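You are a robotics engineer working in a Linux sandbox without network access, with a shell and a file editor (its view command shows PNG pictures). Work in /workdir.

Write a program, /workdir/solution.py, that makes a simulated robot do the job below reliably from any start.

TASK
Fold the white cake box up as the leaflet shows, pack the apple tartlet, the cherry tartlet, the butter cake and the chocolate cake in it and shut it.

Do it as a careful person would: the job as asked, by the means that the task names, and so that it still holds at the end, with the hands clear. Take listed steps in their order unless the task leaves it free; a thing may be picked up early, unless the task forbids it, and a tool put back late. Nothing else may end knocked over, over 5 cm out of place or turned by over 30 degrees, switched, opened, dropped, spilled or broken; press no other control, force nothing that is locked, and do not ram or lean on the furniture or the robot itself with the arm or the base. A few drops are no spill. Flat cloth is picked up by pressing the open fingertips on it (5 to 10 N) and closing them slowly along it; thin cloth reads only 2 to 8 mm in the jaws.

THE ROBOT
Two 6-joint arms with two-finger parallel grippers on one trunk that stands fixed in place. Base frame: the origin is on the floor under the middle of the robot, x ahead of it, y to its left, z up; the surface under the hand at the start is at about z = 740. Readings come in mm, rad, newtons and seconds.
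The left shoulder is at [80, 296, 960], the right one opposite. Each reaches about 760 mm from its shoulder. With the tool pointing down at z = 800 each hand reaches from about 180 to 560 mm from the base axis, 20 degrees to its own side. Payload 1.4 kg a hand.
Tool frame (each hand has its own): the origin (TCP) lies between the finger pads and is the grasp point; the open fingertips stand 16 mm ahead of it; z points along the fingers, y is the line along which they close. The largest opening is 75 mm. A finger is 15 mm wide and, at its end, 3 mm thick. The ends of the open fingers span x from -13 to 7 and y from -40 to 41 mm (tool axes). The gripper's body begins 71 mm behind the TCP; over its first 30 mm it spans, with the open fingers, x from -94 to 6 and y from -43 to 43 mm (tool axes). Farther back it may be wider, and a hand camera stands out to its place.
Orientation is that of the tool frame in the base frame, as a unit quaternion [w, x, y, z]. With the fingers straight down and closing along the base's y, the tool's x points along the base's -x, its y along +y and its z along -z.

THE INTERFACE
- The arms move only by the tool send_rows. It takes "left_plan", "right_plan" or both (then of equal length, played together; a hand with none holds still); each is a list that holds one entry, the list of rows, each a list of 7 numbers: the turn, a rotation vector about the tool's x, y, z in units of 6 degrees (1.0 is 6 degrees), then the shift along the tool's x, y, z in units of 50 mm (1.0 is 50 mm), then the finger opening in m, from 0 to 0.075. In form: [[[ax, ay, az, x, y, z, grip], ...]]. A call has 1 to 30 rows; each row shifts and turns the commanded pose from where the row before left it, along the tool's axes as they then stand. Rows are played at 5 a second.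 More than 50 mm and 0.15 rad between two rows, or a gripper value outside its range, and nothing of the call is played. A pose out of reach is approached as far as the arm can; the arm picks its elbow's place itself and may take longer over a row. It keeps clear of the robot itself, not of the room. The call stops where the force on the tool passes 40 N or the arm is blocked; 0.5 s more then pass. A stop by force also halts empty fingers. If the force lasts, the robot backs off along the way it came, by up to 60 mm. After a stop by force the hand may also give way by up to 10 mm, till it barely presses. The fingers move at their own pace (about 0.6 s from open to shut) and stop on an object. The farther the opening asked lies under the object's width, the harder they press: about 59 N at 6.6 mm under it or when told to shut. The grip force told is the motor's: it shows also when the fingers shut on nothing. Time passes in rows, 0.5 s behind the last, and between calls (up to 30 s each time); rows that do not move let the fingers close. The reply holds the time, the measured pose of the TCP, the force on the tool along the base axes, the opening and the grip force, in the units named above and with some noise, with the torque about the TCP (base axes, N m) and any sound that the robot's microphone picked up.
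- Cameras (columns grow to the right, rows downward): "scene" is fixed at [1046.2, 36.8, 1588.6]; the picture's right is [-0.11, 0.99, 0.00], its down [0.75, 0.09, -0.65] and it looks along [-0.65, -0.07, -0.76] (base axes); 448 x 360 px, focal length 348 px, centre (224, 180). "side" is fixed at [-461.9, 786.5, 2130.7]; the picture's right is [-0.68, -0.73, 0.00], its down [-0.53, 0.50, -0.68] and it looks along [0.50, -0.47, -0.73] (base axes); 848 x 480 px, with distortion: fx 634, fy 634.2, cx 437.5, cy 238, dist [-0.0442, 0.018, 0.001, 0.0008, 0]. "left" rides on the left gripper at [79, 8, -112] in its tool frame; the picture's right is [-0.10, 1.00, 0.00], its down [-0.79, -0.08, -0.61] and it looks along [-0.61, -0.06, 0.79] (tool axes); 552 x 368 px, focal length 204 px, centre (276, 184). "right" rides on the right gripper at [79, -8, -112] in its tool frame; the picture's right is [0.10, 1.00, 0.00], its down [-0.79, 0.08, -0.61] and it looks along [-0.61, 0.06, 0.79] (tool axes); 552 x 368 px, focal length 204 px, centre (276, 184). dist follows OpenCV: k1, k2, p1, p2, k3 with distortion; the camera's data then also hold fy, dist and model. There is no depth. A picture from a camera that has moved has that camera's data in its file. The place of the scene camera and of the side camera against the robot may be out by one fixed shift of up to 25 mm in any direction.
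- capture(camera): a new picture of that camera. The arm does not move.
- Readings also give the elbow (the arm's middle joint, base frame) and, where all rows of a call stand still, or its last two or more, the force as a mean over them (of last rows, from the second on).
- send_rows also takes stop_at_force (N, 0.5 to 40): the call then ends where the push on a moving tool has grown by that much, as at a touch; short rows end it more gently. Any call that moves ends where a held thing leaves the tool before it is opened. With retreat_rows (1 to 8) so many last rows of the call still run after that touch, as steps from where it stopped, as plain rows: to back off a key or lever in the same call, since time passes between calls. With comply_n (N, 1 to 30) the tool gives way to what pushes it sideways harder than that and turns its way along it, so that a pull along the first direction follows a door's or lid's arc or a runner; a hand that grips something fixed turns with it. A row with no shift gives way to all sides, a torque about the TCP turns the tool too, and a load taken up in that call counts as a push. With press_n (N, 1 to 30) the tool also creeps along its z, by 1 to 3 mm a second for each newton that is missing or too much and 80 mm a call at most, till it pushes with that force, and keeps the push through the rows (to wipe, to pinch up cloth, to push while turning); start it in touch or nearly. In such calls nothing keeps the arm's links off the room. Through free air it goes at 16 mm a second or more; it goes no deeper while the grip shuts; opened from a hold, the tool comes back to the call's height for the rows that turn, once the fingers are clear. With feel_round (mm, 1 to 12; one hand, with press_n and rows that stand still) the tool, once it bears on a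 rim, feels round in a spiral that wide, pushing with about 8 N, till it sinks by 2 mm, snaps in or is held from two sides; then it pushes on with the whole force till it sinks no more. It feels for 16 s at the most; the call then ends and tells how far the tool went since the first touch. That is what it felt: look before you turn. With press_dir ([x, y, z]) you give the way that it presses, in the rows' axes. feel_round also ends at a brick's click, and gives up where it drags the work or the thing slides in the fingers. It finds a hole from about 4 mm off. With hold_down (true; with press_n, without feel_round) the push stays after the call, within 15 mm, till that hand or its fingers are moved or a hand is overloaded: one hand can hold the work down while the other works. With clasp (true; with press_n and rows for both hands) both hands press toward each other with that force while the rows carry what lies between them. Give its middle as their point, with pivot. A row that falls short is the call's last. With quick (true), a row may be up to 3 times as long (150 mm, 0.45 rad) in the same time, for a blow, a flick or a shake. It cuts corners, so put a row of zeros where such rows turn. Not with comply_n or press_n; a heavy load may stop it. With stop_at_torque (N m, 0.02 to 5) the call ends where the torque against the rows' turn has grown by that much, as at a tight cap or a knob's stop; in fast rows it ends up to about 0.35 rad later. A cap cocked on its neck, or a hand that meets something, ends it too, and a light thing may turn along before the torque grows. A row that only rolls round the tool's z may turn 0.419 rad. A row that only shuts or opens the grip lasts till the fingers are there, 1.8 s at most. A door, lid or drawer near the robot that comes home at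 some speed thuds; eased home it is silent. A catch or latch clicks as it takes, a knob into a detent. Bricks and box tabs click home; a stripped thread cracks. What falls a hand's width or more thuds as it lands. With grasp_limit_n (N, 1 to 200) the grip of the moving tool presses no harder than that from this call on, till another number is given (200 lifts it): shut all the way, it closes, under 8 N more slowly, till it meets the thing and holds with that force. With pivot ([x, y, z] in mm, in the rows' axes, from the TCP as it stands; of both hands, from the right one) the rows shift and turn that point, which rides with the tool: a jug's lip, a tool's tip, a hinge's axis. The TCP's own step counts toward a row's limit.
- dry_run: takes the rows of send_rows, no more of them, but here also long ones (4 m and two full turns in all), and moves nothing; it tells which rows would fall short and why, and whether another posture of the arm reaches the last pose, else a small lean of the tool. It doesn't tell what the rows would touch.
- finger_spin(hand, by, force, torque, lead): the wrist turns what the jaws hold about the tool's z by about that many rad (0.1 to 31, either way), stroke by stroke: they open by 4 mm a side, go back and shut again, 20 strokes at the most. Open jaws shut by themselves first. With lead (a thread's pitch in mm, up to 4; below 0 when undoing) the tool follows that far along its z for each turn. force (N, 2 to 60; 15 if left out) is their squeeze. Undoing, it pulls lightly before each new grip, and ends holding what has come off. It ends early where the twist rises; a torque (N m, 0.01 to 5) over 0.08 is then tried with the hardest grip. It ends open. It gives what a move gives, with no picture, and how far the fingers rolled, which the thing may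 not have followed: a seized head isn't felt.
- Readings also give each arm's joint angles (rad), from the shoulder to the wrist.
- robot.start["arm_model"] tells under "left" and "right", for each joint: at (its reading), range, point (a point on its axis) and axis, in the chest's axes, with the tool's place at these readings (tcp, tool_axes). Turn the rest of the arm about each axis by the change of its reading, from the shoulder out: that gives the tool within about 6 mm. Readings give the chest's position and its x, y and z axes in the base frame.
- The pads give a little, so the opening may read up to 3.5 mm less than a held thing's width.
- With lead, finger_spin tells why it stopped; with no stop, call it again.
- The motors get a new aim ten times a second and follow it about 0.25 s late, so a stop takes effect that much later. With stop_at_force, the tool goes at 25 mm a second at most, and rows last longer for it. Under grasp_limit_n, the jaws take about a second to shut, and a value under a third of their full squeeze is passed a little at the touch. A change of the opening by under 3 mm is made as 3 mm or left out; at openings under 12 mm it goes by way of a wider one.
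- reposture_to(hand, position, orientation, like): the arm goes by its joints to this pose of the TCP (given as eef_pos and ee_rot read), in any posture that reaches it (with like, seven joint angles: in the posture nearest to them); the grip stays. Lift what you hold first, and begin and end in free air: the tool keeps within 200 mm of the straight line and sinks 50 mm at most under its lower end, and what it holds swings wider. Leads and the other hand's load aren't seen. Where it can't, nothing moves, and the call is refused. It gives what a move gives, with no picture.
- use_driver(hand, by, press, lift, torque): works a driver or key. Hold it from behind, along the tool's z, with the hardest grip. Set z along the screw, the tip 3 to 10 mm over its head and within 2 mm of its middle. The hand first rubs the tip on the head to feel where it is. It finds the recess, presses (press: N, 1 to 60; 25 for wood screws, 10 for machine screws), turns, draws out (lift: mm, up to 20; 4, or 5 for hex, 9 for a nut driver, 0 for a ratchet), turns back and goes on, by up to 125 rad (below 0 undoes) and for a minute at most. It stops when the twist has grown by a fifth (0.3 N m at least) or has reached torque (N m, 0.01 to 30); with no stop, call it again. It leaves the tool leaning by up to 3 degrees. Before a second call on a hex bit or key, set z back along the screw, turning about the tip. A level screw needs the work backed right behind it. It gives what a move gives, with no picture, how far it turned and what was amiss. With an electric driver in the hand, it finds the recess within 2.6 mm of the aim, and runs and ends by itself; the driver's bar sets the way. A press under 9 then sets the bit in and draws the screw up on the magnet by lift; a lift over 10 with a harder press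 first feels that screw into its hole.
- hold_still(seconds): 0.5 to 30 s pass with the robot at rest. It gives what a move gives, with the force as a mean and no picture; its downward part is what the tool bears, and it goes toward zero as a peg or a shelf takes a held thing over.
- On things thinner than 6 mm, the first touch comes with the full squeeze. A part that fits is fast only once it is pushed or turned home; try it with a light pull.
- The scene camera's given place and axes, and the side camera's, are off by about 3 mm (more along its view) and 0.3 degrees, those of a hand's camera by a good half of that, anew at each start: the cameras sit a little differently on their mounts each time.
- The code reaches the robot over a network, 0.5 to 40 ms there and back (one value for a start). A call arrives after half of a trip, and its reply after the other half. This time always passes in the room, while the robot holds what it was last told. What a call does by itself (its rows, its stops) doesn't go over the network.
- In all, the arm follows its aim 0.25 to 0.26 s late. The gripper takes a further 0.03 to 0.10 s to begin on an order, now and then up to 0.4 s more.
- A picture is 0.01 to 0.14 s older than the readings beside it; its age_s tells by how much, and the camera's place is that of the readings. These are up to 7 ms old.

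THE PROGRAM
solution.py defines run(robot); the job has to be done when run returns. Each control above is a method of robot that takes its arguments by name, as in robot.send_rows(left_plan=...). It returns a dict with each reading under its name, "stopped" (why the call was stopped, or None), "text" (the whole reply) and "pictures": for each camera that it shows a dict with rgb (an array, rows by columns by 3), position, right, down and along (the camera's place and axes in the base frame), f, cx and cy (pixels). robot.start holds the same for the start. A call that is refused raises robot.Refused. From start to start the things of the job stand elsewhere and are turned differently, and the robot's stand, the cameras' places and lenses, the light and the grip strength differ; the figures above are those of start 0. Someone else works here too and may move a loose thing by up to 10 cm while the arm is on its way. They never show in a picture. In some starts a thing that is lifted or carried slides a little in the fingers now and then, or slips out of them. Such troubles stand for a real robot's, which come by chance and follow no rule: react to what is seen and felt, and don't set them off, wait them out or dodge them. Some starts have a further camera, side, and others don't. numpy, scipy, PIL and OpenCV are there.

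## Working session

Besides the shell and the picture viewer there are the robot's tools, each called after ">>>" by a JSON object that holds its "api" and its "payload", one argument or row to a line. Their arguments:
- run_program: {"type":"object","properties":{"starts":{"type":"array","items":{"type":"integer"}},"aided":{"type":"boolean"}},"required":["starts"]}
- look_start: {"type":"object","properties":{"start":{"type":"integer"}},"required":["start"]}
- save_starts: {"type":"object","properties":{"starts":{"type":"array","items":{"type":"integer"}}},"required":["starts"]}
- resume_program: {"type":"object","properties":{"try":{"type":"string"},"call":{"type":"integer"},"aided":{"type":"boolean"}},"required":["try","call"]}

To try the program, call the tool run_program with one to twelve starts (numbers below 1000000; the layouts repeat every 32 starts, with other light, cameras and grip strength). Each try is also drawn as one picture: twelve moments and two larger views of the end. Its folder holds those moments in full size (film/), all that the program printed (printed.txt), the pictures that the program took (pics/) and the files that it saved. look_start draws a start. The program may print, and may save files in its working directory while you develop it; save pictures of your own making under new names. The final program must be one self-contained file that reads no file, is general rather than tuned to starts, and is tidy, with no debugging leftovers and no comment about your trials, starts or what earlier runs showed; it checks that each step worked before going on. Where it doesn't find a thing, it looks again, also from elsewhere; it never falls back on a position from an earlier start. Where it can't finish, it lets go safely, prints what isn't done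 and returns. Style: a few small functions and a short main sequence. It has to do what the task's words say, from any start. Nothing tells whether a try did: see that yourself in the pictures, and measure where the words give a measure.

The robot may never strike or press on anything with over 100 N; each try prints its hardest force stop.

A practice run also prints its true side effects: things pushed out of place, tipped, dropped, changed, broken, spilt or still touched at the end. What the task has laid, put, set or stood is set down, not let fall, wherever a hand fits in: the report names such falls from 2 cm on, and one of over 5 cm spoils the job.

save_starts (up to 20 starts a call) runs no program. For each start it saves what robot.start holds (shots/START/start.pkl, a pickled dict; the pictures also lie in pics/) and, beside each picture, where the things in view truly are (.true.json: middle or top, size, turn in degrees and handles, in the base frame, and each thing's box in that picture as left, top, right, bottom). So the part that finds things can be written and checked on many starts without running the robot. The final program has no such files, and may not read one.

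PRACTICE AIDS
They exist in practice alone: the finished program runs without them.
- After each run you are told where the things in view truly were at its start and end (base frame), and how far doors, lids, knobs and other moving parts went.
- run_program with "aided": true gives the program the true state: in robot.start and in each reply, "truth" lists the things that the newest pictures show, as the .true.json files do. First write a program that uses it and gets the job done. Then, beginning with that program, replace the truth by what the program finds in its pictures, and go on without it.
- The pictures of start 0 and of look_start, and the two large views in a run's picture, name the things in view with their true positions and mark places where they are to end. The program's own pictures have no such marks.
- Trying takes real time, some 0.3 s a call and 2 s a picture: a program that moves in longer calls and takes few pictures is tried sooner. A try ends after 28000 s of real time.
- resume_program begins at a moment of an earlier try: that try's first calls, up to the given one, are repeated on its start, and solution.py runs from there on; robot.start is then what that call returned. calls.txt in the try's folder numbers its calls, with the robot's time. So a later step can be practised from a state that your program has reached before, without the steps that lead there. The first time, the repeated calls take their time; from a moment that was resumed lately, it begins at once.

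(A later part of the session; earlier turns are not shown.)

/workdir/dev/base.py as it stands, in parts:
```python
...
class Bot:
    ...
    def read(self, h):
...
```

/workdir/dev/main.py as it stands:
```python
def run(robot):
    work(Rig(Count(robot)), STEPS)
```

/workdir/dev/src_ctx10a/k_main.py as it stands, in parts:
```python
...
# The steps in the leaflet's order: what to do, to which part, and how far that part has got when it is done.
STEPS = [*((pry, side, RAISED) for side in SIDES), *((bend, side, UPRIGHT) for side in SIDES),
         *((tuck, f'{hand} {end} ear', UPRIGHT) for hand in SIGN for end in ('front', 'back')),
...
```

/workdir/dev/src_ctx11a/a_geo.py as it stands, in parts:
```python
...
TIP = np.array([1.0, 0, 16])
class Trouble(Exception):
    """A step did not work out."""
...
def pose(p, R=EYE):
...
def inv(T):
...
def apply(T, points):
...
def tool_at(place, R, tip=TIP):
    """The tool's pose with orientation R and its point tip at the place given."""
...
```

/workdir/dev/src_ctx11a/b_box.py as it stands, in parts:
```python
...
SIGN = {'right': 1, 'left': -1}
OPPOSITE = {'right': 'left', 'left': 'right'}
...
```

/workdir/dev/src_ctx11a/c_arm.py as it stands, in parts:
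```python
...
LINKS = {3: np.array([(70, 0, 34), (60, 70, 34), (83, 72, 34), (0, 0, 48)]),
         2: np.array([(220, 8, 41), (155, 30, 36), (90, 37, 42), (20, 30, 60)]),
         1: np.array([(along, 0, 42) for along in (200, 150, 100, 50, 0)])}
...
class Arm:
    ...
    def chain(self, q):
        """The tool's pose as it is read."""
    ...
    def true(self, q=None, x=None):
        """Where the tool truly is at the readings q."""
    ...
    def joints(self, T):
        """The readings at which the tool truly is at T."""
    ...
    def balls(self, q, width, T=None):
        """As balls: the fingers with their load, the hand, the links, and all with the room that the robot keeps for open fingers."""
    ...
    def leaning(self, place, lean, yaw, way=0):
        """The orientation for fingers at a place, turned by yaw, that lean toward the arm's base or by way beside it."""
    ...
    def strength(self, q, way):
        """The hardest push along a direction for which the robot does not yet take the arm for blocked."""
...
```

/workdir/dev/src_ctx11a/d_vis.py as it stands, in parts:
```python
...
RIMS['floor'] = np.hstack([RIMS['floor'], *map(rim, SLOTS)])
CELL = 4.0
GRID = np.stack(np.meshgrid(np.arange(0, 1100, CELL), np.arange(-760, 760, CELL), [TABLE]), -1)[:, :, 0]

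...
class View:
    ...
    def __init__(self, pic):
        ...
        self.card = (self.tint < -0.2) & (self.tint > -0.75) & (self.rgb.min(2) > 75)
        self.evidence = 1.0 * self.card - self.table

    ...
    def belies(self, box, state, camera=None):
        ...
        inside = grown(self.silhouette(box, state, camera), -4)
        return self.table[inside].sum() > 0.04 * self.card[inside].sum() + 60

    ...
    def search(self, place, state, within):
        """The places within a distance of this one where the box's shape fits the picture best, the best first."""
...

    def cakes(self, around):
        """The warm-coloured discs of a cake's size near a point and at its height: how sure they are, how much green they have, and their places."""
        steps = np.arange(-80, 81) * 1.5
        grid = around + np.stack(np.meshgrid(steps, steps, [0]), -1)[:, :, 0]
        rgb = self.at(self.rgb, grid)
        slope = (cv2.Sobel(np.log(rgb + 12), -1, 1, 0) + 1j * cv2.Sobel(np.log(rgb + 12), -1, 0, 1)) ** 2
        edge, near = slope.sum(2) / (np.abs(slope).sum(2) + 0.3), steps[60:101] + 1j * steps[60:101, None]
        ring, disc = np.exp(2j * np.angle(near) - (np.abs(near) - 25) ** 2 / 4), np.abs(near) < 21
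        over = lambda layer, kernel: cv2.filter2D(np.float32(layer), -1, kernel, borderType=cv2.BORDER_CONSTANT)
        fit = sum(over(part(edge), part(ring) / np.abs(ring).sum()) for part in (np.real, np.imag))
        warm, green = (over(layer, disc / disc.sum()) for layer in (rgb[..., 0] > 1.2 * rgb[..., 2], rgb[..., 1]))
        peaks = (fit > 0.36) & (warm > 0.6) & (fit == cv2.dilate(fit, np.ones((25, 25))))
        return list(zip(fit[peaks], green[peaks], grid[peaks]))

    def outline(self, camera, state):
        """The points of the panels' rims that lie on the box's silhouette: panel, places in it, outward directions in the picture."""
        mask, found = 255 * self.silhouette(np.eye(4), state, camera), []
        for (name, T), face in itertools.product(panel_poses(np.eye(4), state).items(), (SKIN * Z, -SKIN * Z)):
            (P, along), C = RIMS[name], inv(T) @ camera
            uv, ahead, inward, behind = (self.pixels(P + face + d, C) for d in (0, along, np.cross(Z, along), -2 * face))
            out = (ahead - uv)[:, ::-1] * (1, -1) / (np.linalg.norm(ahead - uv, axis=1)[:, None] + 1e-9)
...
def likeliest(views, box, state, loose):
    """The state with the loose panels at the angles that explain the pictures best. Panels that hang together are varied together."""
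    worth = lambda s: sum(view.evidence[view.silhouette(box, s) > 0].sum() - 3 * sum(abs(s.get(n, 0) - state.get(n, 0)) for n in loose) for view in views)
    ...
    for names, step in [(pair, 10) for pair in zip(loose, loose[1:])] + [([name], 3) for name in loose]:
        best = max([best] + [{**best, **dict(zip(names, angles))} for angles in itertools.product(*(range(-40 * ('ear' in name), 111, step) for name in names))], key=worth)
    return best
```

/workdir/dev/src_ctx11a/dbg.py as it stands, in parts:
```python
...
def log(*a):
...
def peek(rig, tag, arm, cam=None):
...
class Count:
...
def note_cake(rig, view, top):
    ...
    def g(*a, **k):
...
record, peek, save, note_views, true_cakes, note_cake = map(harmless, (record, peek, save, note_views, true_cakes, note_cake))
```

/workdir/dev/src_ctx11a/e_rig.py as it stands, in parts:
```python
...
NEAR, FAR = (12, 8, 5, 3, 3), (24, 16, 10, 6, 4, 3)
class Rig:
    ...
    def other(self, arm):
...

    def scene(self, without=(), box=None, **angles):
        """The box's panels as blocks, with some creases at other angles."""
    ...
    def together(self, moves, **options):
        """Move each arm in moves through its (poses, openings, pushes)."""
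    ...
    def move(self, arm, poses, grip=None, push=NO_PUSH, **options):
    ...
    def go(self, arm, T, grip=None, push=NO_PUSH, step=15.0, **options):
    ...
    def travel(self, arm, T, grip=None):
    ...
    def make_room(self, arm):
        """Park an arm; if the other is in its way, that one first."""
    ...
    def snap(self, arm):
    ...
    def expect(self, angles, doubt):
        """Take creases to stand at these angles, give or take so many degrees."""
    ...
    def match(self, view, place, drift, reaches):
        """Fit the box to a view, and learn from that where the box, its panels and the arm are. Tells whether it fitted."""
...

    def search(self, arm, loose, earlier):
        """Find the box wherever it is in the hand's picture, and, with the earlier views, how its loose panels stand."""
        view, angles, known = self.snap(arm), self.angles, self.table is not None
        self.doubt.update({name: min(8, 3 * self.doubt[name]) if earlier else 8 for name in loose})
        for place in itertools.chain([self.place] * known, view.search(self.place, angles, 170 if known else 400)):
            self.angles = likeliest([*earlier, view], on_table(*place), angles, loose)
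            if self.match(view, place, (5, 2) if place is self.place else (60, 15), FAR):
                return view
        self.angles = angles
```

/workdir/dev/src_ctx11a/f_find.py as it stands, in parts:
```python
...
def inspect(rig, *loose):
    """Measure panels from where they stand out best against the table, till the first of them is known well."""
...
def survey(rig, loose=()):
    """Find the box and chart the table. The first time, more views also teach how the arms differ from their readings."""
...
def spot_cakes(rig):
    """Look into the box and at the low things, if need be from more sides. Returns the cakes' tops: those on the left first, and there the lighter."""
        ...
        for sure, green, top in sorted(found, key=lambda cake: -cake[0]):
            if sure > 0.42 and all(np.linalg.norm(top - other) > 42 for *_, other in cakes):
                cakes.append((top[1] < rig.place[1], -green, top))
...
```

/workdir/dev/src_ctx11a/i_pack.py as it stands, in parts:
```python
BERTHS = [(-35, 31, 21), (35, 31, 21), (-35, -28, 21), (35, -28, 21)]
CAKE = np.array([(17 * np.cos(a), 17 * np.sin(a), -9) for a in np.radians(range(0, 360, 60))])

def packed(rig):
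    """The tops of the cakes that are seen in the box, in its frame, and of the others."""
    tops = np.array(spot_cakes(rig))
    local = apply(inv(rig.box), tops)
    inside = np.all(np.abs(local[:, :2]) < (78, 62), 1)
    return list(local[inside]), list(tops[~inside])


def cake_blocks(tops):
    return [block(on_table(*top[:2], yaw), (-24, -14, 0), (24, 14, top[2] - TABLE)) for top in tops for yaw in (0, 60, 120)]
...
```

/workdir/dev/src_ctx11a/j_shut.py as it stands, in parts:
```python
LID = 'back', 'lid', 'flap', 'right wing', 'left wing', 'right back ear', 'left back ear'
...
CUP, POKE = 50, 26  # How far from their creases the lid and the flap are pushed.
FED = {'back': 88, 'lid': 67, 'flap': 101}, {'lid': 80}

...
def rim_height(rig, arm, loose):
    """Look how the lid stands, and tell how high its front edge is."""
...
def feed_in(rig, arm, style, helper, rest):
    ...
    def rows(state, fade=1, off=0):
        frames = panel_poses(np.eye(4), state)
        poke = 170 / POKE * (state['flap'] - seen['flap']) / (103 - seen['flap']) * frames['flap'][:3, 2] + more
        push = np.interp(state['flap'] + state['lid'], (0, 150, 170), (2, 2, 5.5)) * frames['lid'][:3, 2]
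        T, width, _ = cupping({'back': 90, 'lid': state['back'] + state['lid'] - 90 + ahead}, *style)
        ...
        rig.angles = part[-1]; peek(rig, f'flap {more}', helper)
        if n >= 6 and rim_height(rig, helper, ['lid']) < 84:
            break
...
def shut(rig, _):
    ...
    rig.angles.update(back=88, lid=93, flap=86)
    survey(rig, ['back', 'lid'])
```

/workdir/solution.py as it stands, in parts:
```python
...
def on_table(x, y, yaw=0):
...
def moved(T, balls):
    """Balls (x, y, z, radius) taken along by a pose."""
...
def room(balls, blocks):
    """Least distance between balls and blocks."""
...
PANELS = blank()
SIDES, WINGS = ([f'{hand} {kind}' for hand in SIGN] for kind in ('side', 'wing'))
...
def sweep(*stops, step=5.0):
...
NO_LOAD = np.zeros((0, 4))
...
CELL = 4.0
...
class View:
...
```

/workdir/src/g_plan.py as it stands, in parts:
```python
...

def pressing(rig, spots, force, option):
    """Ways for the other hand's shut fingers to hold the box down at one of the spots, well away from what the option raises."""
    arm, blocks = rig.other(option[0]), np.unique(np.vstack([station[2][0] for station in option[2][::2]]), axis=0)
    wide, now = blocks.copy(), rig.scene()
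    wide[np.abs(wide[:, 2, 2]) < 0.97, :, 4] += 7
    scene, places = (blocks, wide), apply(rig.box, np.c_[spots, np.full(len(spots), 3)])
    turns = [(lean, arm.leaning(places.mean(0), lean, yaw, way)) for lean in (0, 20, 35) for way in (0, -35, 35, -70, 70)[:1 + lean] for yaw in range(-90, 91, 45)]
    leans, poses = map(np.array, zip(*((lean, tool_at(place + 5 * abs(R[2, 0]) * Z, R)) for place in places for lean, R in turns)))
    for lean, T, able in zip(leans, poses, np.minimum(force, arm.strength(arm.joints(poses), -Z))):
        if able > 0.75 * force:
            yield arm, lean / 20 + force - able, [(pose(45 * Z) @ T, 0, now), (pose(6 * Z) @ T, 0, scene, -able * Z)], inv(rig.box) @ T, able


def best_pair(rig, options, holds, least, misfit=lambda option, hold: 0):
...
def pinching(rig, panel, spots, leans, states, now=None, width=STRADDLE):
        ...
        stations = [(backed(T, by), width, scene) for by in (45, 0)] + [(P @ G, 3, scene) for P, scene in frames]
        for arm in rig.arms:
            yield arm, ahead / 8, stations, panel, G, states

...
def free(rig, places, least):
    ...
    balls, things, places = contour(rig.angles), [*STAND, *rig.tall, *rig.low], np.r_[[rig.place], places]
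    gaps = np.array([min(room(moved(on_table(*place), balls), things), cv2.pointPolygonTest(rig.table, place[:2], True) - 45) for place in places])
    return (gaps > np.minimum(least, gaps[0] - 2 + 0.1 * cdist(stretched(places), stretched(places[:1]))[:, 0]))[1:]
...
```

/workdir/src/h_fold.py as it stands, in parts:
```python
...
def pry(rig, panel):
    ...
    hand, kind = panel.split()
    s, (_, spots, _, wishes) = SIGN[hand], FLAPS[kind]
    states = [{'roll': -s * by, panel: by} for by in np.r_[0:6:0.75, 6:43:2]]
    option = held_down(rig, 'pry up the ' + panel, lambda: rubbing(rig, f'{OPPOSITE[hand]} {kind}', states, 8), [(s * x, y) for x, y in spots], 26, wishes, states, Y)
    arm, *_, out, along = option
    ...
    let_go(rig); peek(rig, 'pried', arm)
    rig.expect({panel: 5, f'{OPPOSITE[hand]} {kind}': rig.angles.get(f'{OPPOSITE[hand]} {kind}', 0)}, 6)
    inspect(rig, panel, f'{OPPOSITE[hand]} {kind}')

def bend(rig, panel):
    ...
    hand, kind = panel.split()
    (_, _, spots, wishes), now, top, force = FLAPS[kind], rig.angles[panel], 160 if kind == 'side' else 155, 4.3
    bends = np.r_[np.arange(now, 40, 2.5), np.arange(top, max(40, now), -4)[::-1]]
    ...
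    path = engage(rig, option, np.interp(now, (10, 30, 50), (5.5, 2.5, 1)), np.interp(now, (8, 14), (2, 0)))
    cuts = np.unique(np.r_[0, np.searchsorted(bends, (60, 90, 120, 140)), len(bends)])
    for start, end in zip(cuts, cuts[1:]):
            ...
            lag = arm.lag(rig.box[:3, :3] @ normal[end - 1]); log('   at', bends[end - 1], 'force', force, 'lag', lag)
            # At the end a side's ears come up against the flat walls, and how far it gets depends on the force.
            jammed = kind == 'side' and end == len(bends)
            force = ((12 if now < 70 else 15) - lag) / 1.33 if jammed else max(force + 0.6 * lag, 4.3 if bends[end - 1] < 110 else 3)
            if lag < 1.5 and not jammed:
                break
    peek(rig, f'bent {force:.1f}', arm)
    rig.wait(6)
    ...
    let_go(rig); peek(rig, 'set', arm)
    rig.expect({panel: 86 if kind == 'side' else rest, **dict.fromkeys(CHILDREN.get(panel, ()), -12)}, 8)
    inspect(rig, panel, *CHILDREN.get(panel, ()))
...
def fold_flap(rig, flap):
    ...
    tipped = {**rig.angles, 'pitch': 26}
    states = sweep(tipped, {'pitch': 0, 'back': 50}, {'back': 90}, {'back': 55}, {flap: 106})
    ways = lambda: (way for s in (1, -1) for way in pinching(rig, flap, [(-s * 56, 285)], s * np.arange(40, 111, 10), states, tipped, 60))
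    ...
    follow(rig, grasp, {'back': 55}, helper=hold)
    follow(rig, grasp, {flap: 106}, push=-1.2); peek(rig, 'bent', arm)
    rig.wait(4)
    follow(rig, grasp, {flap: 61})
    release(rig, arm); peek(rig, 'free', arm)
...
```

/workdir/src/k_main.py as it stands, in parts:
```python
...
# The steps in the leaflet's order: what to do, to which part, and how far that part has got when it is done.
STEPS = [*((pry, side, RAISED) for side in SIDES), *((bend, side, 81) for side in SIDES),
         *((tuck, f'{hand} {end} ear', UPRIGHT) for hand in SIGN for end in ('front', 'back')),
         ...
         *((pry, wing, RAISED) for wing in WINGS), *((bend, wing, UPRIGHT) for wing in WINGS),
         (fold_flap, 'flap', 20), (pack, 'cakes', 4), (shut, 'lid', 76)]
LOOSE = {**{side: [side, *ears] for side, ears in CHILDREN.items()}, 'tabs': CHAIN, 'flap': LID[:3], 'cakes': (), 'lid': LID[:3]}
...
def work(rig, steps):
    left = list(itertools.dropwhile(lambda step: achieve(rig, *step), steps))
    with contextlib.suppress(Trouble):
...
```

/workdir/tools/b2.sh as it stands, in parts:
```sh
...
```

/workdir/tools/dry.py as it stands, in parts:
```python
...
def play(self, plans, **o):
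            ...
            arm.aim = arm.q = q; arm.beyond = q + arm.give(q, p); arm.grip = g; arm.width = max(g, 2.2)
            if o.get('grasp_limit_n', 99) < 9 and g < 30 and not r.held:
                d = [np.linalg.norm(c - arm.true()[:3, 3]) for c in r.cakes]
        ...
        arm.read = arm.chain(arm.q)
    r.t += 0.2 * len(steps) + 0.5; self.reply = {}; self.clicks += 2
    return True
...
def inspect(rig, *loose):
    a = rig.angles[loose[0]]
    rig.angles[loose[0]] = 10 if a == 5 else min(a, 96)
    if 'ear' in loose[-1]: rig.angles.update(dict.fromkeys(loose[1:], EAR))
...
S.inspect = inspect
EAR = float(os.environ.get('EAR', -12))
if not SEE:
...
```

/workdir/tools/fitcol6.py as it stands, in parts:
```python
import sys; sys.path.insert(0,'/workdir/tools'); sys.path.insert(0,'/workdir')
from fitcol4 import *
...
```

```bash
cd /workdir && python3 - <<'EOF'
import re,glob
for d in sorted(glob.glob('runs/053_*'))+sorted(glob.glob('runs/048_*')):
    L=open(d+'/log.txt').read().splitlines(); out=[]
    for i,l in enumerate(L):
        m=re.match(r'STEP bend (\w)\w+ side',l)
        if m:
            h=m[1]; s=''
            for k in L[i+1:i+45]:
                if k.startswith('STEP'): break
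                a=dict(re.findall(r'(\w+)=([-\d.]+)',k)); g=lambda n: round(float(a.get(h+n,0)))
                if k.startswith('plan bend'): s+='c'+re.findall(r'[\d.]+',k)[0]+' '
                if k.startswith('   at 1[45]') or re.match(r'   at 160',k): s+='/'.join(re.findall(r'[-\d.]+',k)[1:])+' '
                if ' bent ' in k: s+=f"F={re.search(r'F \[(.*?)\]',k)[1].split()} max {g('s')},{g('fe')},{g('be')} ".replace("'",'')
                if ' set off' in k: s+=f"rest {g('s')},{g('fe')},{g('be')} "
            print(d[5:8],d[14:],h,s)
EOF
```

```text
053 1 r c12.5 3.7/2.1 7.4/1.4 7.9/0.5 F=[4.1, -2.1, 14.8] max 158,-67,-68 rest 94,-37,-40 
053 1 l c1.0 4.1/4.8 5.4/3.9 6.1/3.8 F=[-4.4, -0.8, 10.9] max 142,-17,-17 rest 85,-8,-8 
053 10 r c0.0 4.9/3.9 6.1/3.6 6.3/3.3 F=[6.8, -0.9, 12.9] max 144,-21,-21 rest 86,-12,-12 
053 10 l c3.0 5.2/1.5 7.9/1.0 8.2/0.9 F=[-4.2, -0.6, 13.4] max 139,-9,-9 rest 82,0,0 
053 11 r c7.5 4.8/1.9 7.6/1.3 8.0/1.0 F=[5.4, -3.5, 16.4] max 146,-25,-25 rest 87,-13,-13 
053 11 l c11.5 3.1/2.0 7.5/1.1 8.2/0.9 F=[-4.8, -3.5, 18.3] max 144,-22,-22 rest 87,-13,-13 
053 12 r c9.5 
053 12 r c12.5 
053 12 r c9.5 
053 12 r c10.5 
053 12 r c12.5 
053 12 r c7.5 
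053 12 r c12.5 
053 13 r c9.5 4.3/1.9 7.6/1.3 8.1/1.2 F=[5.6, -3.1, 15.] max 144,-21,-21 rest 86,-12,-12 
053 13 l c3.0 4.1/4.1 6.0/3.3 6.5/3.3 F=[-2.5, 0.3, 7.3] max 140,-11,-11 rest 83,0,0 
053 2 r c9.5 4.0/2.0 7.5/1.6 7.8/1.4 F=[5.2, -4.1, 14.6] max 144,-20,-20 rest 87,-12,-12 
053 2 l c4.8 3.7/4.1 6.0/3.4 6.4/3.2 F=[-4.3, -1.2, 9.8] max 142,-15,-15 rest 85,-7,-7 
053 3 r c1.0 3.6/3.6 6.3/3.0 6.8/2.9 F=[5.4, 1.3, 12.9] max 142,-17,-17 rest 85,-9,-9 
053 3 l c2.0 4.2/4.7 5.5/4.2 5.9/3.7 F=[-5.3, -1.2, 11.4] max 147,-28,-28 rest 87,-14,-14 
053 4 r c2.0 4.0/3.4 6.5/2.8 6.9/2.7 F=[5.5, 1.5, 10.4] max 141,-14,-14 rest 84,-5,-5 
053 4 l c11.5 4.3/2.3 7.3/1.8 7.7/1.7 F=[-8., 3.2, 13.3] max 141,-13,-13 rest 83,0,0 
053 6 r c4.8 3.9/4.0 6.0/3.2 6.6/3.0 F=[4.9, -0.7, 10.9] max 142,-17,-17 rest 85,-8,-8 
053 6 l c1.0 4.2/3.5 6.4/2.8 6.9/2.7 F=[-3.1, 0.3, 10.] max 140,-11,-11 rest 84,-2,-2 
053 7 r c14.5 
053 7 r c14.5 3.9/2.6 7.1/2.2 7.3/2.1 F=[7., -3.3, 14.2] max 142,-15,-15 rest 84,-5,-5 
053 7 l c12.5 4.5/1.9 7.6/1.4 8.0/1.2 F=[-5.8, -6.5, 17.1] max 150,-38,-38 rest 94,-40,-40 
053 8 r c1.0 4.4/3.8 6.2/3.5 6.4/3.2 F=[2.1, -2.8, 10.4] max 142,-14,-14 rest 84,-5,-5 
053 8 l c4.8 3.2/4.3 5.8/3.5 6.4/3.2 F=[-3.1, 0.7, 9.5] max 141,-14,-14 rest 84,-6,-6 
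053 9 r c9.5 4.8/-1.7 10.3/-2.0 10.5/-2.1 F=[8.4, -3.3, 14.7] max 70,0,0 rest 40,0,0 
053 9 r c1.0 4.3/3.6 6.3/2.8 6.9/2.6 F=[4.1, 1.3, 10.9] max 142,-15,-15 rest 84,-7,-7 
053 9 l c0.0 3/5.4 4.9/4.4 5.7/4.1 F=[-3.6, -0.6, 12.] max 148,-31,-31 rest 89,-23,-23 
048 1 r c5.8 4.2/4.1 6.6/3.2 8.6/2.8 F=[3.6, -3.4, 15.4] max 145,-22,-22 rest 88,-18,-18 
048 1 l c4.8 4.3/3.7 6.5/2.9 8.2/2.6 F=[-5., -1.2, 12.8] max 144,-20,-20 rest 87,-13,-13 
048 10 r c1.0 4.2/4.0 6.6/3.3 8.6/2.8 F=[3.8, 1.3, 11.] max 144,-22,-22 rest 87,-13,-13 
048 10 l c3.0 4.0/3.4 6.1/3.0 7.9/2.4 F=[-4.9, -0.2, 15.4] max 142,-16,-16 rest 85,-9,-9 
048 11 r c1.0 4.1/2.1 5.3/1.8 6.4/1.6 F=[2.9, -0., 8.6] max 138,-7,-7 rest 82,0,0 
048 11 l c3.0 5.6/-3.0 F=[-5., -1.2, 4.] max 66,0,0 rest 43,0,0 
048 11 l c1.0 3.6/2.3 5.0/1.9 6.1/1.7 F=[-3.4, 1.5, 9.7] max 138,-8,-8 rest 82,0,0 
048 12 r c4.8 5.2/-0.9 F=[4.6, 0.4, 1.5] max 70,0,0 rest 39,0,0 
048 12 r c11.5 2.4/1.5 F=[4.4, -4.7, 10.1] max 137,-6,-6 rest 82,0,0 
048 12 l c0.0 3.2/3.1 5.0/2.0 6.2/1.9 F=[-4., 0.8, 9.8] max 143,-18,-18 rest 85,-9,-9 
048 12 l c1.0 0.8/-1.0 F=[-1.5, -0.9, 0.4] max 85,-9,-9 rest 70,-9,-9 
048 12 l c1.0 1.1/-1.2 F=[-1.3, -0.6, 0.3] max 85,-9,-9 rest 72,-9,-9 
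048 12 l c1.0 1.0/-1.0 F=[-0.9, -0.2, 0.9] max 85,-9,-9 rest 71,-9,-9 
048 12 l c1.0 0.2/0.6 F=[-3.2, -0.8, 0.6] max 85,-9,-9 rest 76,-9,-9 
048 13 r c4.8 3.8/1.2 F=[4.2, -1.2, 8.7] max 137,-4,-4 rest 81,0,0 
048 13 l c6.8 2.9/4.3 5.5/3.6 7.6/2.9 F=[-3.3, -1., 12.] max 146,-25,-25 rest 88,-18,-18 
048 2 r c9.5 4.1/2.1 5.4/1.8 6.5/1.7 F=[5.6, -2.5, 11.6] max 143,-19,-19 rest 86,-12,-12 
048 2 l c3.0 4.4/3.2 6.3/2.7 8.0/2.3 F=[-2.5, -2., 10.] max 140,-10,-10 rest 83,-2,-2 
048 3 r c7.8 3.6/4.1 6.0/3.1 7.9/2.1 F=[3.6, -1.5, 16.8] max 147,-28,-28 rest 92,-36,-36 
048 3 l c2.0 4.0/4.7 6.8/3.8 9.1/3.2 F=[-4.4, -2.6, 14.6] max 148,-30,-30 rest 92,-36,-36 
048 4 r c2.0 4.9/3.2 6.8/2.8 8.5/2.3 F=[5.5, -1.7, 14.6] max 143,-18,-18 rest 86,-12,-12 
048 4 l c13.5 3.8/2.1 5.1/2.1 6.3/1.9 F=[-7.6, 3.5, 12.6] max 140,-10,-10 rest 83,0,0 
048 6 r c1.0 3.9/4.7 6.7/3.8 8.9/3.1 F=[4.4, -0.7, 13.6] max 145,-22,-22 rest 87,-14,-14 
048 6 l c1.0 4.0/3.7 6.2/3.1 8.1/2.7 F=[-3.4, -0.3, 12.4] max 142,-14,-14 rest 85,-8,-8 
048 7 r c11.5 3.1/3.2 5.0/2.3 6.4/0.5 F=[4.3, -3.3, 13.3] max 157,-64,-64 rest 94,-38,-40 
048 7 l c6.8 4.0/2.5 5.5/2.1 6.8/1.7 F=[-4.8, -1.3, 9.] max 141,-14,-13 rest 84,-6,-6 
048 9 r c9.5 4.0/1.9 5.1/1.6 6.1/1.4 F=[5.1, -3.9, 15.2] max 144,-20,-20 rest 86,-11,-11 
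048 9 l c4.8 4.1/4.0 6.5/3.1 8.4/2.5 F=[-5.2, 1.4, 13.6] max 147,-29,-29 rest 90,-25,-24 
```

```bash
cd /workdir && cat > tools/hull.py <<'EOF'
import sys; sys.path.insert(0,'/workdir')
from solution import *
import glob, types
from PIL import Image
ims=[]
for s in sys.argv[1:]:
    d=pickle.load(open(sorted(glob.glob(f'/workdir/runs/{s}/views*.pkl'))[0],'rb')); views=[]
    for pic,T in d['views']: v=View(pic); v.pose=T; views.append(v)
    rig=types.SimpleNamespace(table=None,tall=[],low=[],angles=d['angles'],box=on_table(*d['place'])); chart(rig,views)
    img=np.zeros((*GRID.shape[:2],3),np.float32)
    for v in views[::-1]:
        c=v.at(v.rgb); m=(c.min(2)>45)|((c.max(2)>0)&(img.max(2)==0)); img[m]=c[m]
    bare=sum(v.at(grown(v.table,-1)) for v in views)>.5; img[bare]=0.5*img[bare]+(0,0,120)
    img=np.uint8(img.clip(0,255)); cv2.polylines(img,[np.int32((rig.table-GRID[0,0,:2])/CELL)],True,(255,0,0))
    ims.append(img[30:-30,:230])
while len(ims)%6: ims.append(0*ims[0])
Image.fromarray(np.vstack([np.hstack(ims[i:i+6]) for i in range(0,len(ims),6)])).save('/workdir/view/a.png')
EOF
python3 tools/hull.py $(cd runs; ls -d 053_*)
```

```text
(no output)
```

View /workdir/view/a.png

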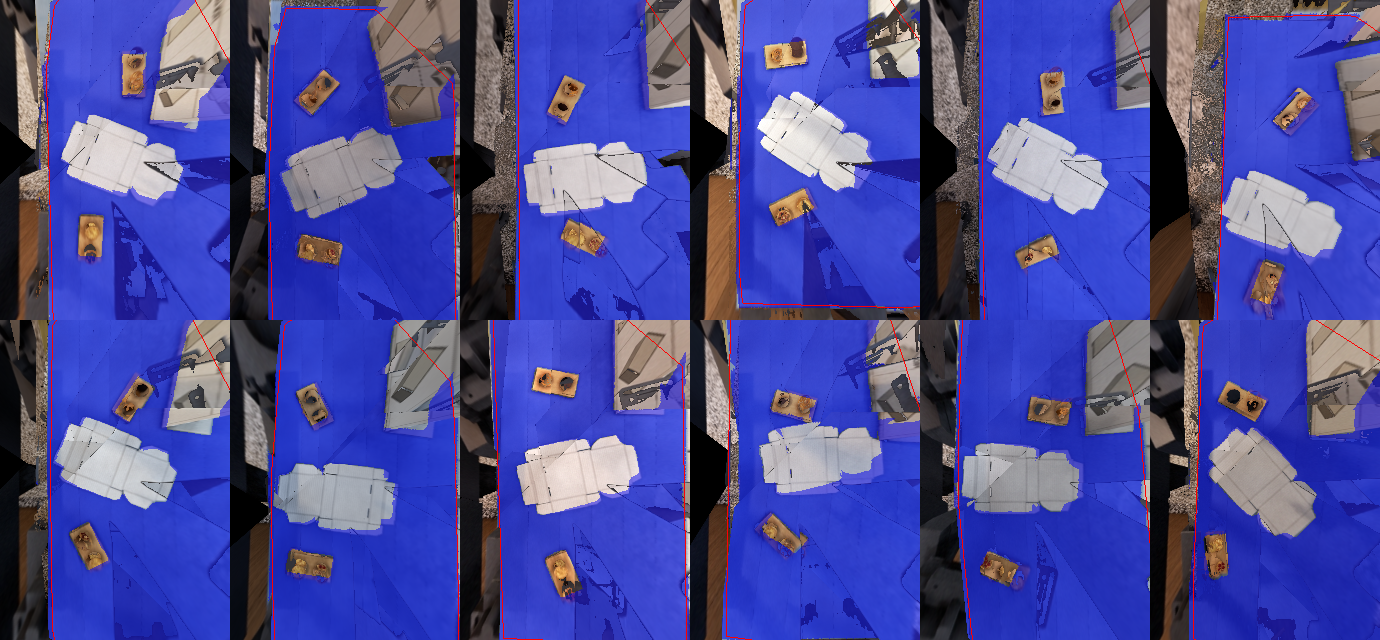

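```bash
cd /workdir && cp -r src dev/src_ctx12a && cat > /tmp/e1.py <<'EOF'
import sys; sys.path.insert(0,'/workdir/tools')
from ed import *
sub('c_arm', "2: np.array([(220, 8, 41), (155, 30, 36), (90, 37, 42), (20, 30, 60)]),", "2: np.array([(213, 11, 39), (156, 27, 33), (100, 35, 38), (28, 44, 79)]),")
sub('d_vis', "self.evidence = 1.0 * self.card - self.table", "self.evidence = 1.0 * grown(self.card, -2) - grown(self.table, -2)")
sub('d_vis', "return self.table[inside].sum() > 0.04", "return np.sum(inside & self.table & (self.tint > -0.13)) > 0.04")
func('d_vis', 'cakes', '''
    def cakes(self, around):
        """The warm-coloured cylinders of a cake's size whose tops are near a point and at its height: how sure they are, how much green they have, and their places."""
        steps = np.arange(-100, 101) * 1.5
        grid, near = around + np.stack(np.meshgrid(steps, steps, [0]), -1)[:, :, 0], steps[80:121] + 1j * steps[80:121, None]
        ring, disc = np.exp(2j * np.angle(near) - (np.abs(near) - 24.5) ** 2 / 4), np.abs(near) < 21
        over = lambda layer, kernel: cv2.filter2D(np.float32(layer), -1, kernel, borderType=cv2.BORDER_CONSTANT)

        def edged(depth, arc):
            light = np.log(self.at(self.rgb, grid - depth * Z) + 12)
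            slope = (cv2.Sobel(light, -1, 1, 0) + 1j * cv2.Sobel(light, -1, 0, 1)) ** 2
            edge = slope.sum(2) / (np.abs(slope).sum(2) + 0.3)
            return sum(over(part(edge), part(arc) / np.abs(arc).sum()) for part in (np.real, np.imag))

        foot = ring * (np.real(near * complex(*(self.pose[:2, 3] - around[:2])).conjugate()) >= 0)
        fit, rgb = 0.68 * edged(0, ring) + 0.32 * edged(CAKE_HEIGHT, foot), self.at(self.rgb, grid)
        warm, green = (over(layer, disc / disc.sum()) for layer in (rgb[..., 0] > 1.2 * rgb[..., 2], rgb[..., 1]))
        peaks = (fit > 0.36) & (warm > 0.6) & (fit == cv2.dilate(fit, np.ones((25, 25))))
        return list(zip(fit[peaks], green[peaks], grid[peaks]))
''', '    ')
sub('d_vis', "CELL = 4.0\n", "CAKE_HEIGHT, CELL = 18.0, 4.0\n")
sub('d_vis', '''"""The state with the loose panels at the angles that explain the pictures best. Panels that hang together are varied together."""''',
 '''"""The state with the loose panels at the angles that explain the pictures best, and how well. Panels that hang together are varied together."""''')
sub('d_vis', "key=worth)\n    return best", "key=worth)\n    return best, worth(best)")
func('e_rig', 'search', '''
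    def search(self, arm, loose, earlier):
        """Find the box wherever it is in the hand's picture, and, with the earlier views, how its loose panels stand.
        A new place has to explain the pictures better than the known one."""
        view, angles, known, least = self.snap(arm), self.angles, self.table is not None, -np.inf
        self.doubt.update({name: min(8, 3 * self.doubt[name]) if earlier else 8 for name in loose})
        for place in itertools.chain([self.place] * known, view.search(self.place, angles, 170 if known else 400)):
            self.angles, worth = likeliest([*earlier, view], on_table(*place), angles, loose)
            least, drift = (worth, (5, 2)) if place is self.place else (least, (60, 15))
            if worth >= least and self.match(view, place, drift, FAR):
                return view
        self.angles = angles
''', '    ')
sub('e_rig', "    def scene(self, without=()", '''    def inland(self, point):
        """How far a point is in from the table's edge."""
        return cv2.pointPolygonTest(self.table, point[:2], True)

    def scene(self, without=()''')
sub('g_plan', "cv2.pointPolygonTest(rig.table, place[:2], True) - 45", "rig.inland(place) - 45")
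func('g_plan', 'pressing', '''
def pressing(rig, spots, force, option):
    """Ways for the other hand's shut fingers to hold the box down on the table at one of the spots, well away from what the option raises."""
    arm, blocks = rig.other(option[0]), np.unique(np.vstack([station[2][0] for station in option[2][::2]]), axis=0)
    wide, now = blocks.copy(), rig.scene()
    wide[np.abs(wide[:, 2, 2]) < 0.97, :, 4] += 7
    scene, places = (blocks, wide), apply(rig.box, np.c_[spots, np.full(len(spots), 3)])
    turns = [(lean, arm.leaning(places.mean(0), lean, yaw, way)) for lean in (0, 20, 35) for way in (0, -35, 35, -70, 70)[:1 + lean] for yaw in range(-90, 91, 45)]
    leans, poses = map(np.array, zip(*((lean, tool_at(place + 5 * abs(R[2, 0]) * Z, R)) for place in places for lean, R in turns)))
    for lean, T, able in zip(leans, poses, np.minimum(force, arm.strength(arm.joints(poses), -Z))):
        if able > 0.75 * force and rig.inland(apply(T, TIP)) > 8:
            yield arm, lean / 20 + force - able, [(pose(45 * Z) @ T, 0, now), (pose(6 * Z) @ T, 0, scene, -able * Z)], inv(rig.box) @ T, able
''')
sub('h_fold', "        for arm in rig.arms:\n            yield arm, abs(lean) / 4 + cost,", "        for arm in rig.arms * (rig.inland(apply(rig.box, tips[0] + 13 * out)) > 0):\n            yield arm, abs(lean) / 4 + cost,")
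sub('h_fold', """    rig.expect({panel: 5, f'{OPPOSITE[hand]} {kind}': rig.angles.get(f'{OPPOSITE[hand]} {kind}', 0)}, 6)
    inspect(rig, panel, f'{OPPOSITE[hand]} {kind}')""", """    rig.expect({panel: 5, other: rig.angles.get(other, 0)}, 5)
    inspect(rig, panel)""")
sub('h_fold', """    s, (_, spots, _, wishes) = SIGN[hand], FLAPS[kind]""", """    s, other, (_, spots, _, wishes) = SIGN[hand], f'{OPPOSITE[hand]} {kind}', FLAPS[kind]""")
sub('h_fold', "rubbing(rig, f'{OPPOSITE[hand]} {kind}', states, 8)", "rubbing(rig, other, states, 8)")
sub('h_fold', "160 if kind == 'side' else 155, 4.3", "150 if kind == 'side' else 155, 4.3")
sub('h_fold', "np.searchsorted(bends, (60, 90, 120, 140))", "np.searchsorted(bends, (60, 90, 115, 133))")
sub('h_fold', """            # At the end a side's ears come up against the flat walls, and how far it gets depends on the force.
            jammed = kind == 'side' and end == len(bends)
            force = ((12 if now < 70 else 15) - lag) / 1.33 if jammed else max(force + 0.6 * lag, 4.3 if bends[end - 1] < 110 else 3)
            if lag < 1.5 and not jammed:
                break
""", """            force = max(force + 0.6 * lag, 4.3 if bends[end - 1] < 110 else 3.8)
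            # At the end a side's ears come up against the flat walls; more force would bend them outward.
            if lag < 1.5 or (kind == 'side' and end == len(bends)):
                break
""")
sub('h_fold', "rig.expect({panel: 86 if kind == 'side' else rest, **dict.fromkeys(CHILDREN.get(panel, ()), -12)}, 8)", "rig.expect({panel: 83 if kind == 'side' else rest, **dict.fromkeys(CHILDREN.get(panel, ()), -2)}, 8)")
sub('h_fold', "{'back': 55}, {flap: 106})", "{'back': 55}, {flap: 114})")
sub('h_fold', "follow(rig, grasp, {flap: 106}, push=-1.2)", "follow(rig, grasp, {flap: 114}, push=-1.2)")
sub('h_fold', "follow(rig, grasp, {flap: 61})", "follow(rig, grasp, {flap: 65})")
sub('f_find', "if sure > 0.42 and", "if sure > 0.43 and")
func('i_pack', 'packed', '''
def packed(rig):
    """The tops of the cakes that are in the box, in its frame, and of those still to be set. Till all are in, one that is off its berth has to move first."""
    tops = np.array(spot_cakes(rig))
    local = apply(inv(rig.box), tops)
    inside = np.all(np.abs(local[:, :2]) < (78, 62), 1)
    done = inside if inside.all() else cdist(local, BERTHS).min(1) < 16
    return list(local[done]), [*tops[inside & ~done], *tops[~inside]]
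''')
func('i_pack', 'take', '''
def cake_near(view, top):
    seen = min((seen for *_, seen in view.cakes(top)), key=lambda seen: np.linalg.norm(seen - top), default=top + 99); log('  cake off', seen - top)
    if np.linalg.norm(seen - top) > 28:
        raise Trouble('a cake is not where it was')
    return seen


def take(rig, option):
    """Come over a cake, look where it is, feel how high it stands, grip it lightly and lift it."""
    arm, _, ((above, *_), _, (T, *_)), top = option
    rig.make_room(rig.other(arm))
    rig.travel(arm, above, 75)
    rig.go(arm, pose(32 * Z) @ T, step=10)
    view = rig.snap(arm); note_cake(rig, view, top)
    seen, presses = cake_near(view, top), np.r_[np.zeros(9), 2, 4, 6, 7, 7]
    rig.move(arm, [pose(seen - top + up * Z) @ T for up in (32, 32, 32, 26, 20, 14, 9, 5, 1, -2, -3, -3, -3, -3)], push=np.outer(presses, -Z))
    fingers = arm.balls(arm.q, arm.width)[0]
    seen = cake_near(view, np.r_[seen[:2], np.min(fingers[:, 2] - fingers[:, 3]) + CAKE_HEIGHT]); log('  felt top', seen[2] - top[2])
    T = pose(seen - top + Z) @ T
    rig.move(arm, [pose(up * Z) @ T for up in (0, 2, 4, 2, 0, 0)]); peek(rig, 'round', arm)
    rig.move(arm, [T] * 4, 42, grasp_limit_n=4); peek(rig, 'gripped', arm)
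    if rig.reply[arm.name + '_grip_force'] < 1.3 or arm.width > 58:
        raise Trouble('missed a cake')
    arm.load, arm.source = np.c_[apply(inv(T), seen + CAKE), np.full(len(CAKE), 9)], T
    rig.go(arm, pose((seen - top) * (1, 1, 0)) @ above, step=8); peek(rig, 'lifted', arm)
''')
sub('j_shut', "FED = {'back': 88, 'lid': 67, 'flap': 101}, {'lid': 80}", "FED = {'back': 86, 'lid': 66, 'flap': 102}, {'lid': 83}")
sub('j_shut', "poke = 170 / POKE * (state['flap'] - seen['flap']) / (103 - seen['flap'])", "poke = 190 / POKE * (state['flap'] - seen['flap']) / (max(105, seen['flap'] / KEEPS) - seen['flap'])")
sub('j_shut', "(0, 150, 170), (2, 2, 5.5))", "(0, 156, 174), (2, 2, 5.5))")
sub('j_shut', "rim_height(rig, helper, ['lid']) < 84", "rim_height(rig, helper, ['lid']) < 79")
sub('j_shut', "survey(rig, ['back', 'lid'])", "survey(rig, LID[:3])")
sub('k_main', "(bend, side, 81)", "(bend, side, UPRIGHT)")
sub('k_main', "(shut, 'lid', 76)]", "(shut, 'lid', 172)]")
func('k_main', 'achieve', '''
def undone(rig, step):
    _, part, enough = step
    return rig.angles.get(part, 0) + rig.angles.get('back', 0) * (part == 'lid') < enough


def achieve(rig, step):
    """Try a step till it has worked, and tell whether it has. After trouble everything is looked at afresh,
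    and an earlier step on the same panels that turns out to be undone is done again first."""
    before = STEPS[:STEPS.index(step)]
    loose, others = (list(LOOSE.get(part, [part])) for _, part, _ in (step, *(before or [step])[-1:]))
    for rig.tries in range(7):
        try:
            if rig.lost:
                survey(rig, loose + [name for name in others if rig.tries > 2 and name not in loose])
            if undone(rig, step):
                action, part, _ = next((first for first in before if first[1] in loose and undone(rig, first)), step)
                log('STEP', action.__name__, part, rig.reply.get('t', '')); save(rig, f'{rig.robot.calls:03d}')
                action(rig, part)
            if not undone(rig, step):
                return True
            log('TROUBLE', 'only', rig.angles.get(step[1], 0))
        except Trouble as trouble:
            log('TROUBLE', trouble)
            withdraw(rig)
    return False
''')
sub('k_main', "lambda step: achieve(rig, *step), steps", "lambda step: achieve(rig, step), steps")
EOF
python3 /tmp/e1.py && tools/b2.sh dev/main.py && grep -h -A12 " shut off" runs/053_start{1,6,8,9,10,11,13}/log.txt | grep -o "look[0-9]* .*" | grep -o "\(bac\|lid\):[^ ]*" | tr '\n' ' '; for s in 1 6 8 9 10 11 13; do python3 - <<EOF
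import pickle,glob
d=pickle.load(open(sorted(glob.glob('/workdir/runs/053_start$s/views*.pkl'))[-1],'rb')); print(round(d['angles']['back']),round(d['angles']['lid']),end=' | ')
EOF
done
```

```text
bac:86~1/0 lid:92~1/94 bac:89~1/87 lid:90~1/94 bac:87~1/0 lid:93~1/94 bac:87~1/87 lid:94~1/94 bac:86~1/0 lid:95~1/94 bac:87~1/87 lid:93~1/94 bac:87~1/0 lid:93~1/94 bac:87~1/87 lid:94~1/94 bac:87~1/87 lid:93~1/94 bac:86~1/87 lid:95~1/94 bac:86~1/0 lid:94~1/94 bac:86~1/87 lid:94~1/94 bac:86~1/0 lid:93~1/94 bac:87~1/87 lid:92~1/94 89 90 | 87 94 | 87 93 | 87 94 | 86 95 | 86 95 | 88 93 | 
```

```bash
cd /workdir && sed -i "s/and g < 30 and not r.held/and g < 45 and not r.held/; s/self.reply = {}; self.clicks += 2/self.reply = {'left_grip_force': 3, 'right_grip_force': 3}; self.clicks += 2/; s/EAR', -12/EAR', -2/" tools/dry.py && sed -i "s/rig.angles\[loose\[0\]\] = 10 if a == 5 else min(a, 96)/rig.angles[loose[0]] = 10 if a == 5 else min(a, 96)/" tools/dry.py && time python3 tools/dry.py
```

```text
0: ok sim 1218s cpu 24s moves 9
1: ok sim 1147s cpu 22s moves 7
2: ok sim 1091s cpu 14s moves 5
3: ok sim 1144s cpu 21s moves 7
4: ok sim 1173s cpu 17s moves 9
5: ok sim 1121s cpu 19s moves 7
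6: ok sim 1123s cpu 18s moves 6
7: ok sim 1150s cpu 19s moves 7
8: ok sim 1145s cpu 18s moves 7
9: ok sim 1138s cpu 19s moves 7
10: ok sim 1101s cpu 17s moves 5
11: ok sim 1172s cpu 22s moves 6
12: ok sim 1117s cpu 22s moves 7
13: ok sim 1110s cpu 13s moves 4
14: ok sim 1163s cpu 17s moves 7
15: ok sim 1170s cpu 23s moves 10
16: ok sim 1177s cpu 23s moves 9
17: ok sim 1114s cpu 19s moves 6
18: ok sim 1173s cpu 22s moves 7
19: ok sim 1124s cpu 20s moves 6
20: ok sim 1094s cpu 19s moves 5
21: ok sim 1095s cpu 12s moves 4
22: ok sim 1167s cpu 22s moves 11
23: ok sim 1102s cpu 12s moves 4
24: ok sim 1138s cpu 16s moves 5
25: ok sim 1154s cpu 18s moves 7
26: ok sim 1076s cpu 11s moves 4
27: ok sim 1171s cpu 20s moves 8
28: ok sim 1140s cpu 16s moves 5
29: ok sim 1117s cpu 18s moves 6
30: ok sim 1158s cpu 17s moves 7
31: TROUBLE no good place for the box @10 after fold the left back ear at [400. -25. -60.] sim 426s cpu 10s moves 2
real	4m54.378s
user	9m29.991s
sys	0m3.234s
```

```bash
cd /workdir && cat > /tmp/t31.py <<'EOF'
import sys; sys.path.insert(0,'/workdir')
from solution import *
import solution as S
CH=pickle.load(open('/workdir/shots/charts.pkl','rb'))
class R: pass
r=R(); r.start=pickle.load(open('/workdir/shots/31/start.pkl','rb'))
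rig=Rig(r); rig.table,tall,rig.low=CH[31]
rig.tall=[b for b in tall if room(np.array([[350,0,800,0]]),[b])<480 and -b[:,:3].T[0]@b[:,3]>330]
print([int(CH[n][0][:,0].min()) for n in range(32)])
print([ (-b[:,3]@b[:,:3]).round() for b in rig.low+rig.tall])
rig.place=np.array([400.,-25,-60]); rig.angles={n:92 for n in PANELS if 'ear' in n}|{s:83 for s in SIDES}
states = sweep({**rig.angles, 'front': 0}, {'pitch': 46, 'front': 46})
ways = lambda: (way for hand in SIGN for way in pinching(rig, hand + ' side', [(110, 20), (110, 45), (110, 58)], range(-50, 51, 10), states, states[0]))
holds=functools.partial(pressing, rig, list(itertools.product((0, -35, 35, -68, 68), (-108,))), 20)
swept = np.vstack([NO_LOAD] + [contour({**rig.angles, **state}) for state in states[::3]])
P=PLACES[free(rig,PLACES,12)]; print(len(P))
for yaw in (-150,-130,-110,-90,-70,-50,-30):
  for y in (-75,-25,25,75):
    s=''
    for x in range(360,541,20):
        if not (np.abs(P-(x,y,yaw)).sum(1)<1).any(): s+=' .'; continue
        rig.place=np.array([x,y,yaw],float)
        if room(moved(rig.box, swept[swept[:, 2] > 20]), [*STAND, *rig.tall])<14: s+=' r'; continue
        s+=' O' if best_pair(rig,ways(),holds,2) else ' x'
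    print(yaw,y,s,end=' |')
  print()
EOF
python3 /tmp/t31.py
```

```text
[156, 204, 276, 200, 156, 156, 156, 200, 156, 204, 152, 256, 200, 232, 208, 144, 144, 160, 160, 176, 148, 224, 84, 248, 156, 208, 172, 160, 256, 256, 196, 188]
[array([506., 320., 754.]), array([ 393., -235.,  754.]), array([ 686., -390.,  890.]), array([ 656., -278.,  890.]), array([ 614., -268.,  890.]), array([ 610., -230.,  890.]), array([ 590., -162.,  890.]), array([ 560., -106.,  890.]), array([600., -70., 890.]), array([730., -72., 890.]), array([858., -76., 890.])]
462
-150 -75  . . . . . . . . . . |-150 -25  . . . . . . . . . . |-150 25  . . . . . . . . . . |-150 75  . . . . . . . . . . |
-130 -75  . . . . . . . . . . |-130 -25  . . . . . . . . . . |-130 25  . . . . . . . . . . |-130 75  . . . . . . . . . . |
-110 -75  . . . . . . . . . . |-110 -25  . . . . . . . . . . |-110 25  . . . . . . . . . . |-110 75  . . . . . . . . . . |
-90 -75  . . . . . . . . . . |-90 -25  . . . . . . . . . . |-90 25  . . . . . . . . . . |-90 75  . . . . . . . . . r |
-70 -75  . . . . . . . . . . |-70 -25  . . . . . . . . . . |-70 25  . . . . . . r r r . |-70 75  . . . . . . . . x x |
-50 -75  . . . . . . . . . . |-50 -25  . . . . . . . . . . |-50 25  . . . . . . . . . . |-50 75  . . . . . . . . . . |
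-30 -75  . . . . . . . . . . |-30 -25  . . . . . . . . . . |-30 25  . . . . . . . . . . |-30 75  . . . . . . . . . . |
```

```bash
cd /workdir && ls shots/31/pics; python3 tools/m.py a 3 1 shots/31/pics/*scene.png shots/31/pics/*right.png shots/31/pics/*left.png; grep -l charts.pkl tools/* dev/* 2>/dev/null; python3 - <<'EOF'
import json,glob
th={t['name']:t for f in glob.glob('/workdir/shots/31/pics/*.true.json') for t in json.load(open(f))['things']}
for k,t in th.items():
    if 'now' not in t: print(k,t.get('centre',t.get('top')),t.get('size'),t.get('yaw'))
EOF
```

```text
000_left.json
000_left.png
000_left.true.json
000_right.json
000_right.png
000_right.true.json
000_scene.json
000_scene.png
000_scene.true.json
000_side.json
000_side.png
000_side.true.json
tools/chartall.py
tools/dry.py
white cake box [359.0, 65.0, 741.0] [173.0, 148.0, 3.0] -88.0
apple tartlet [528.0, 269.0, 757.0] [52.0, 52.0, 18.0] 71.0
white cake box inside [360.0, 65.0, 743.0] [146.0, 111.0] -88.0
cherry tartlet [446.0, 297.0, 757.0] [52.0, 52.0, 18.0] 111.0
butter cake [345.0, -238.0, 757.0] [50.0, 50.0, 19.0] 3.0
chocolate cake [429.0, -218.0, 757.0] [50.0, 50.0, 19.0] 43.0
cake board [387.0, -228.0, 744.0] [90.0, 170.0, 8.0] -77.0
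```

View /workdir/view/a.png

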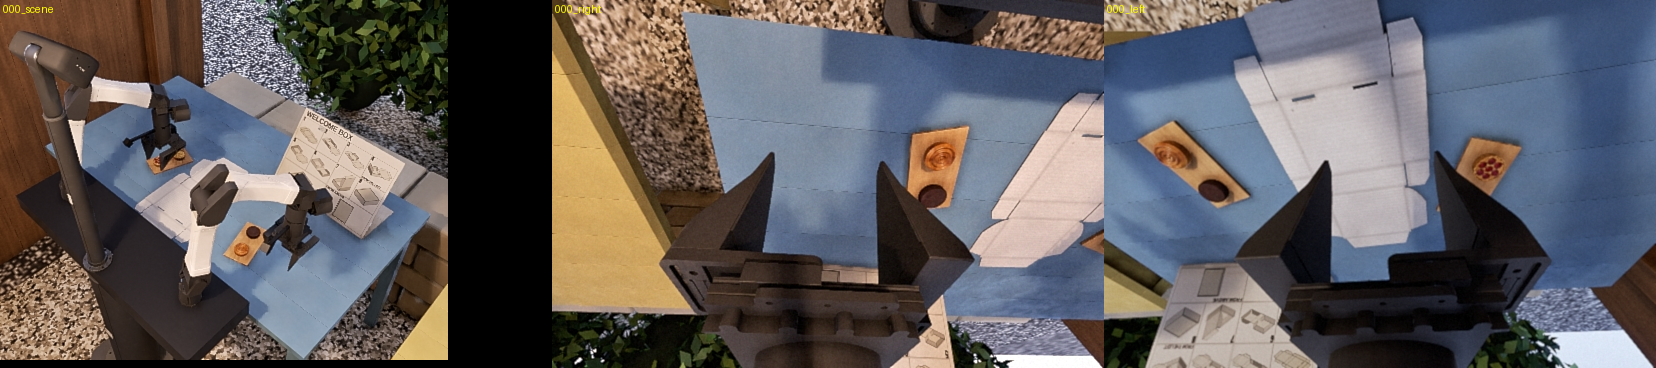

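```bash
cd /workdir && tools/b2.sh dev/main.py
```

```text
(no output)
```

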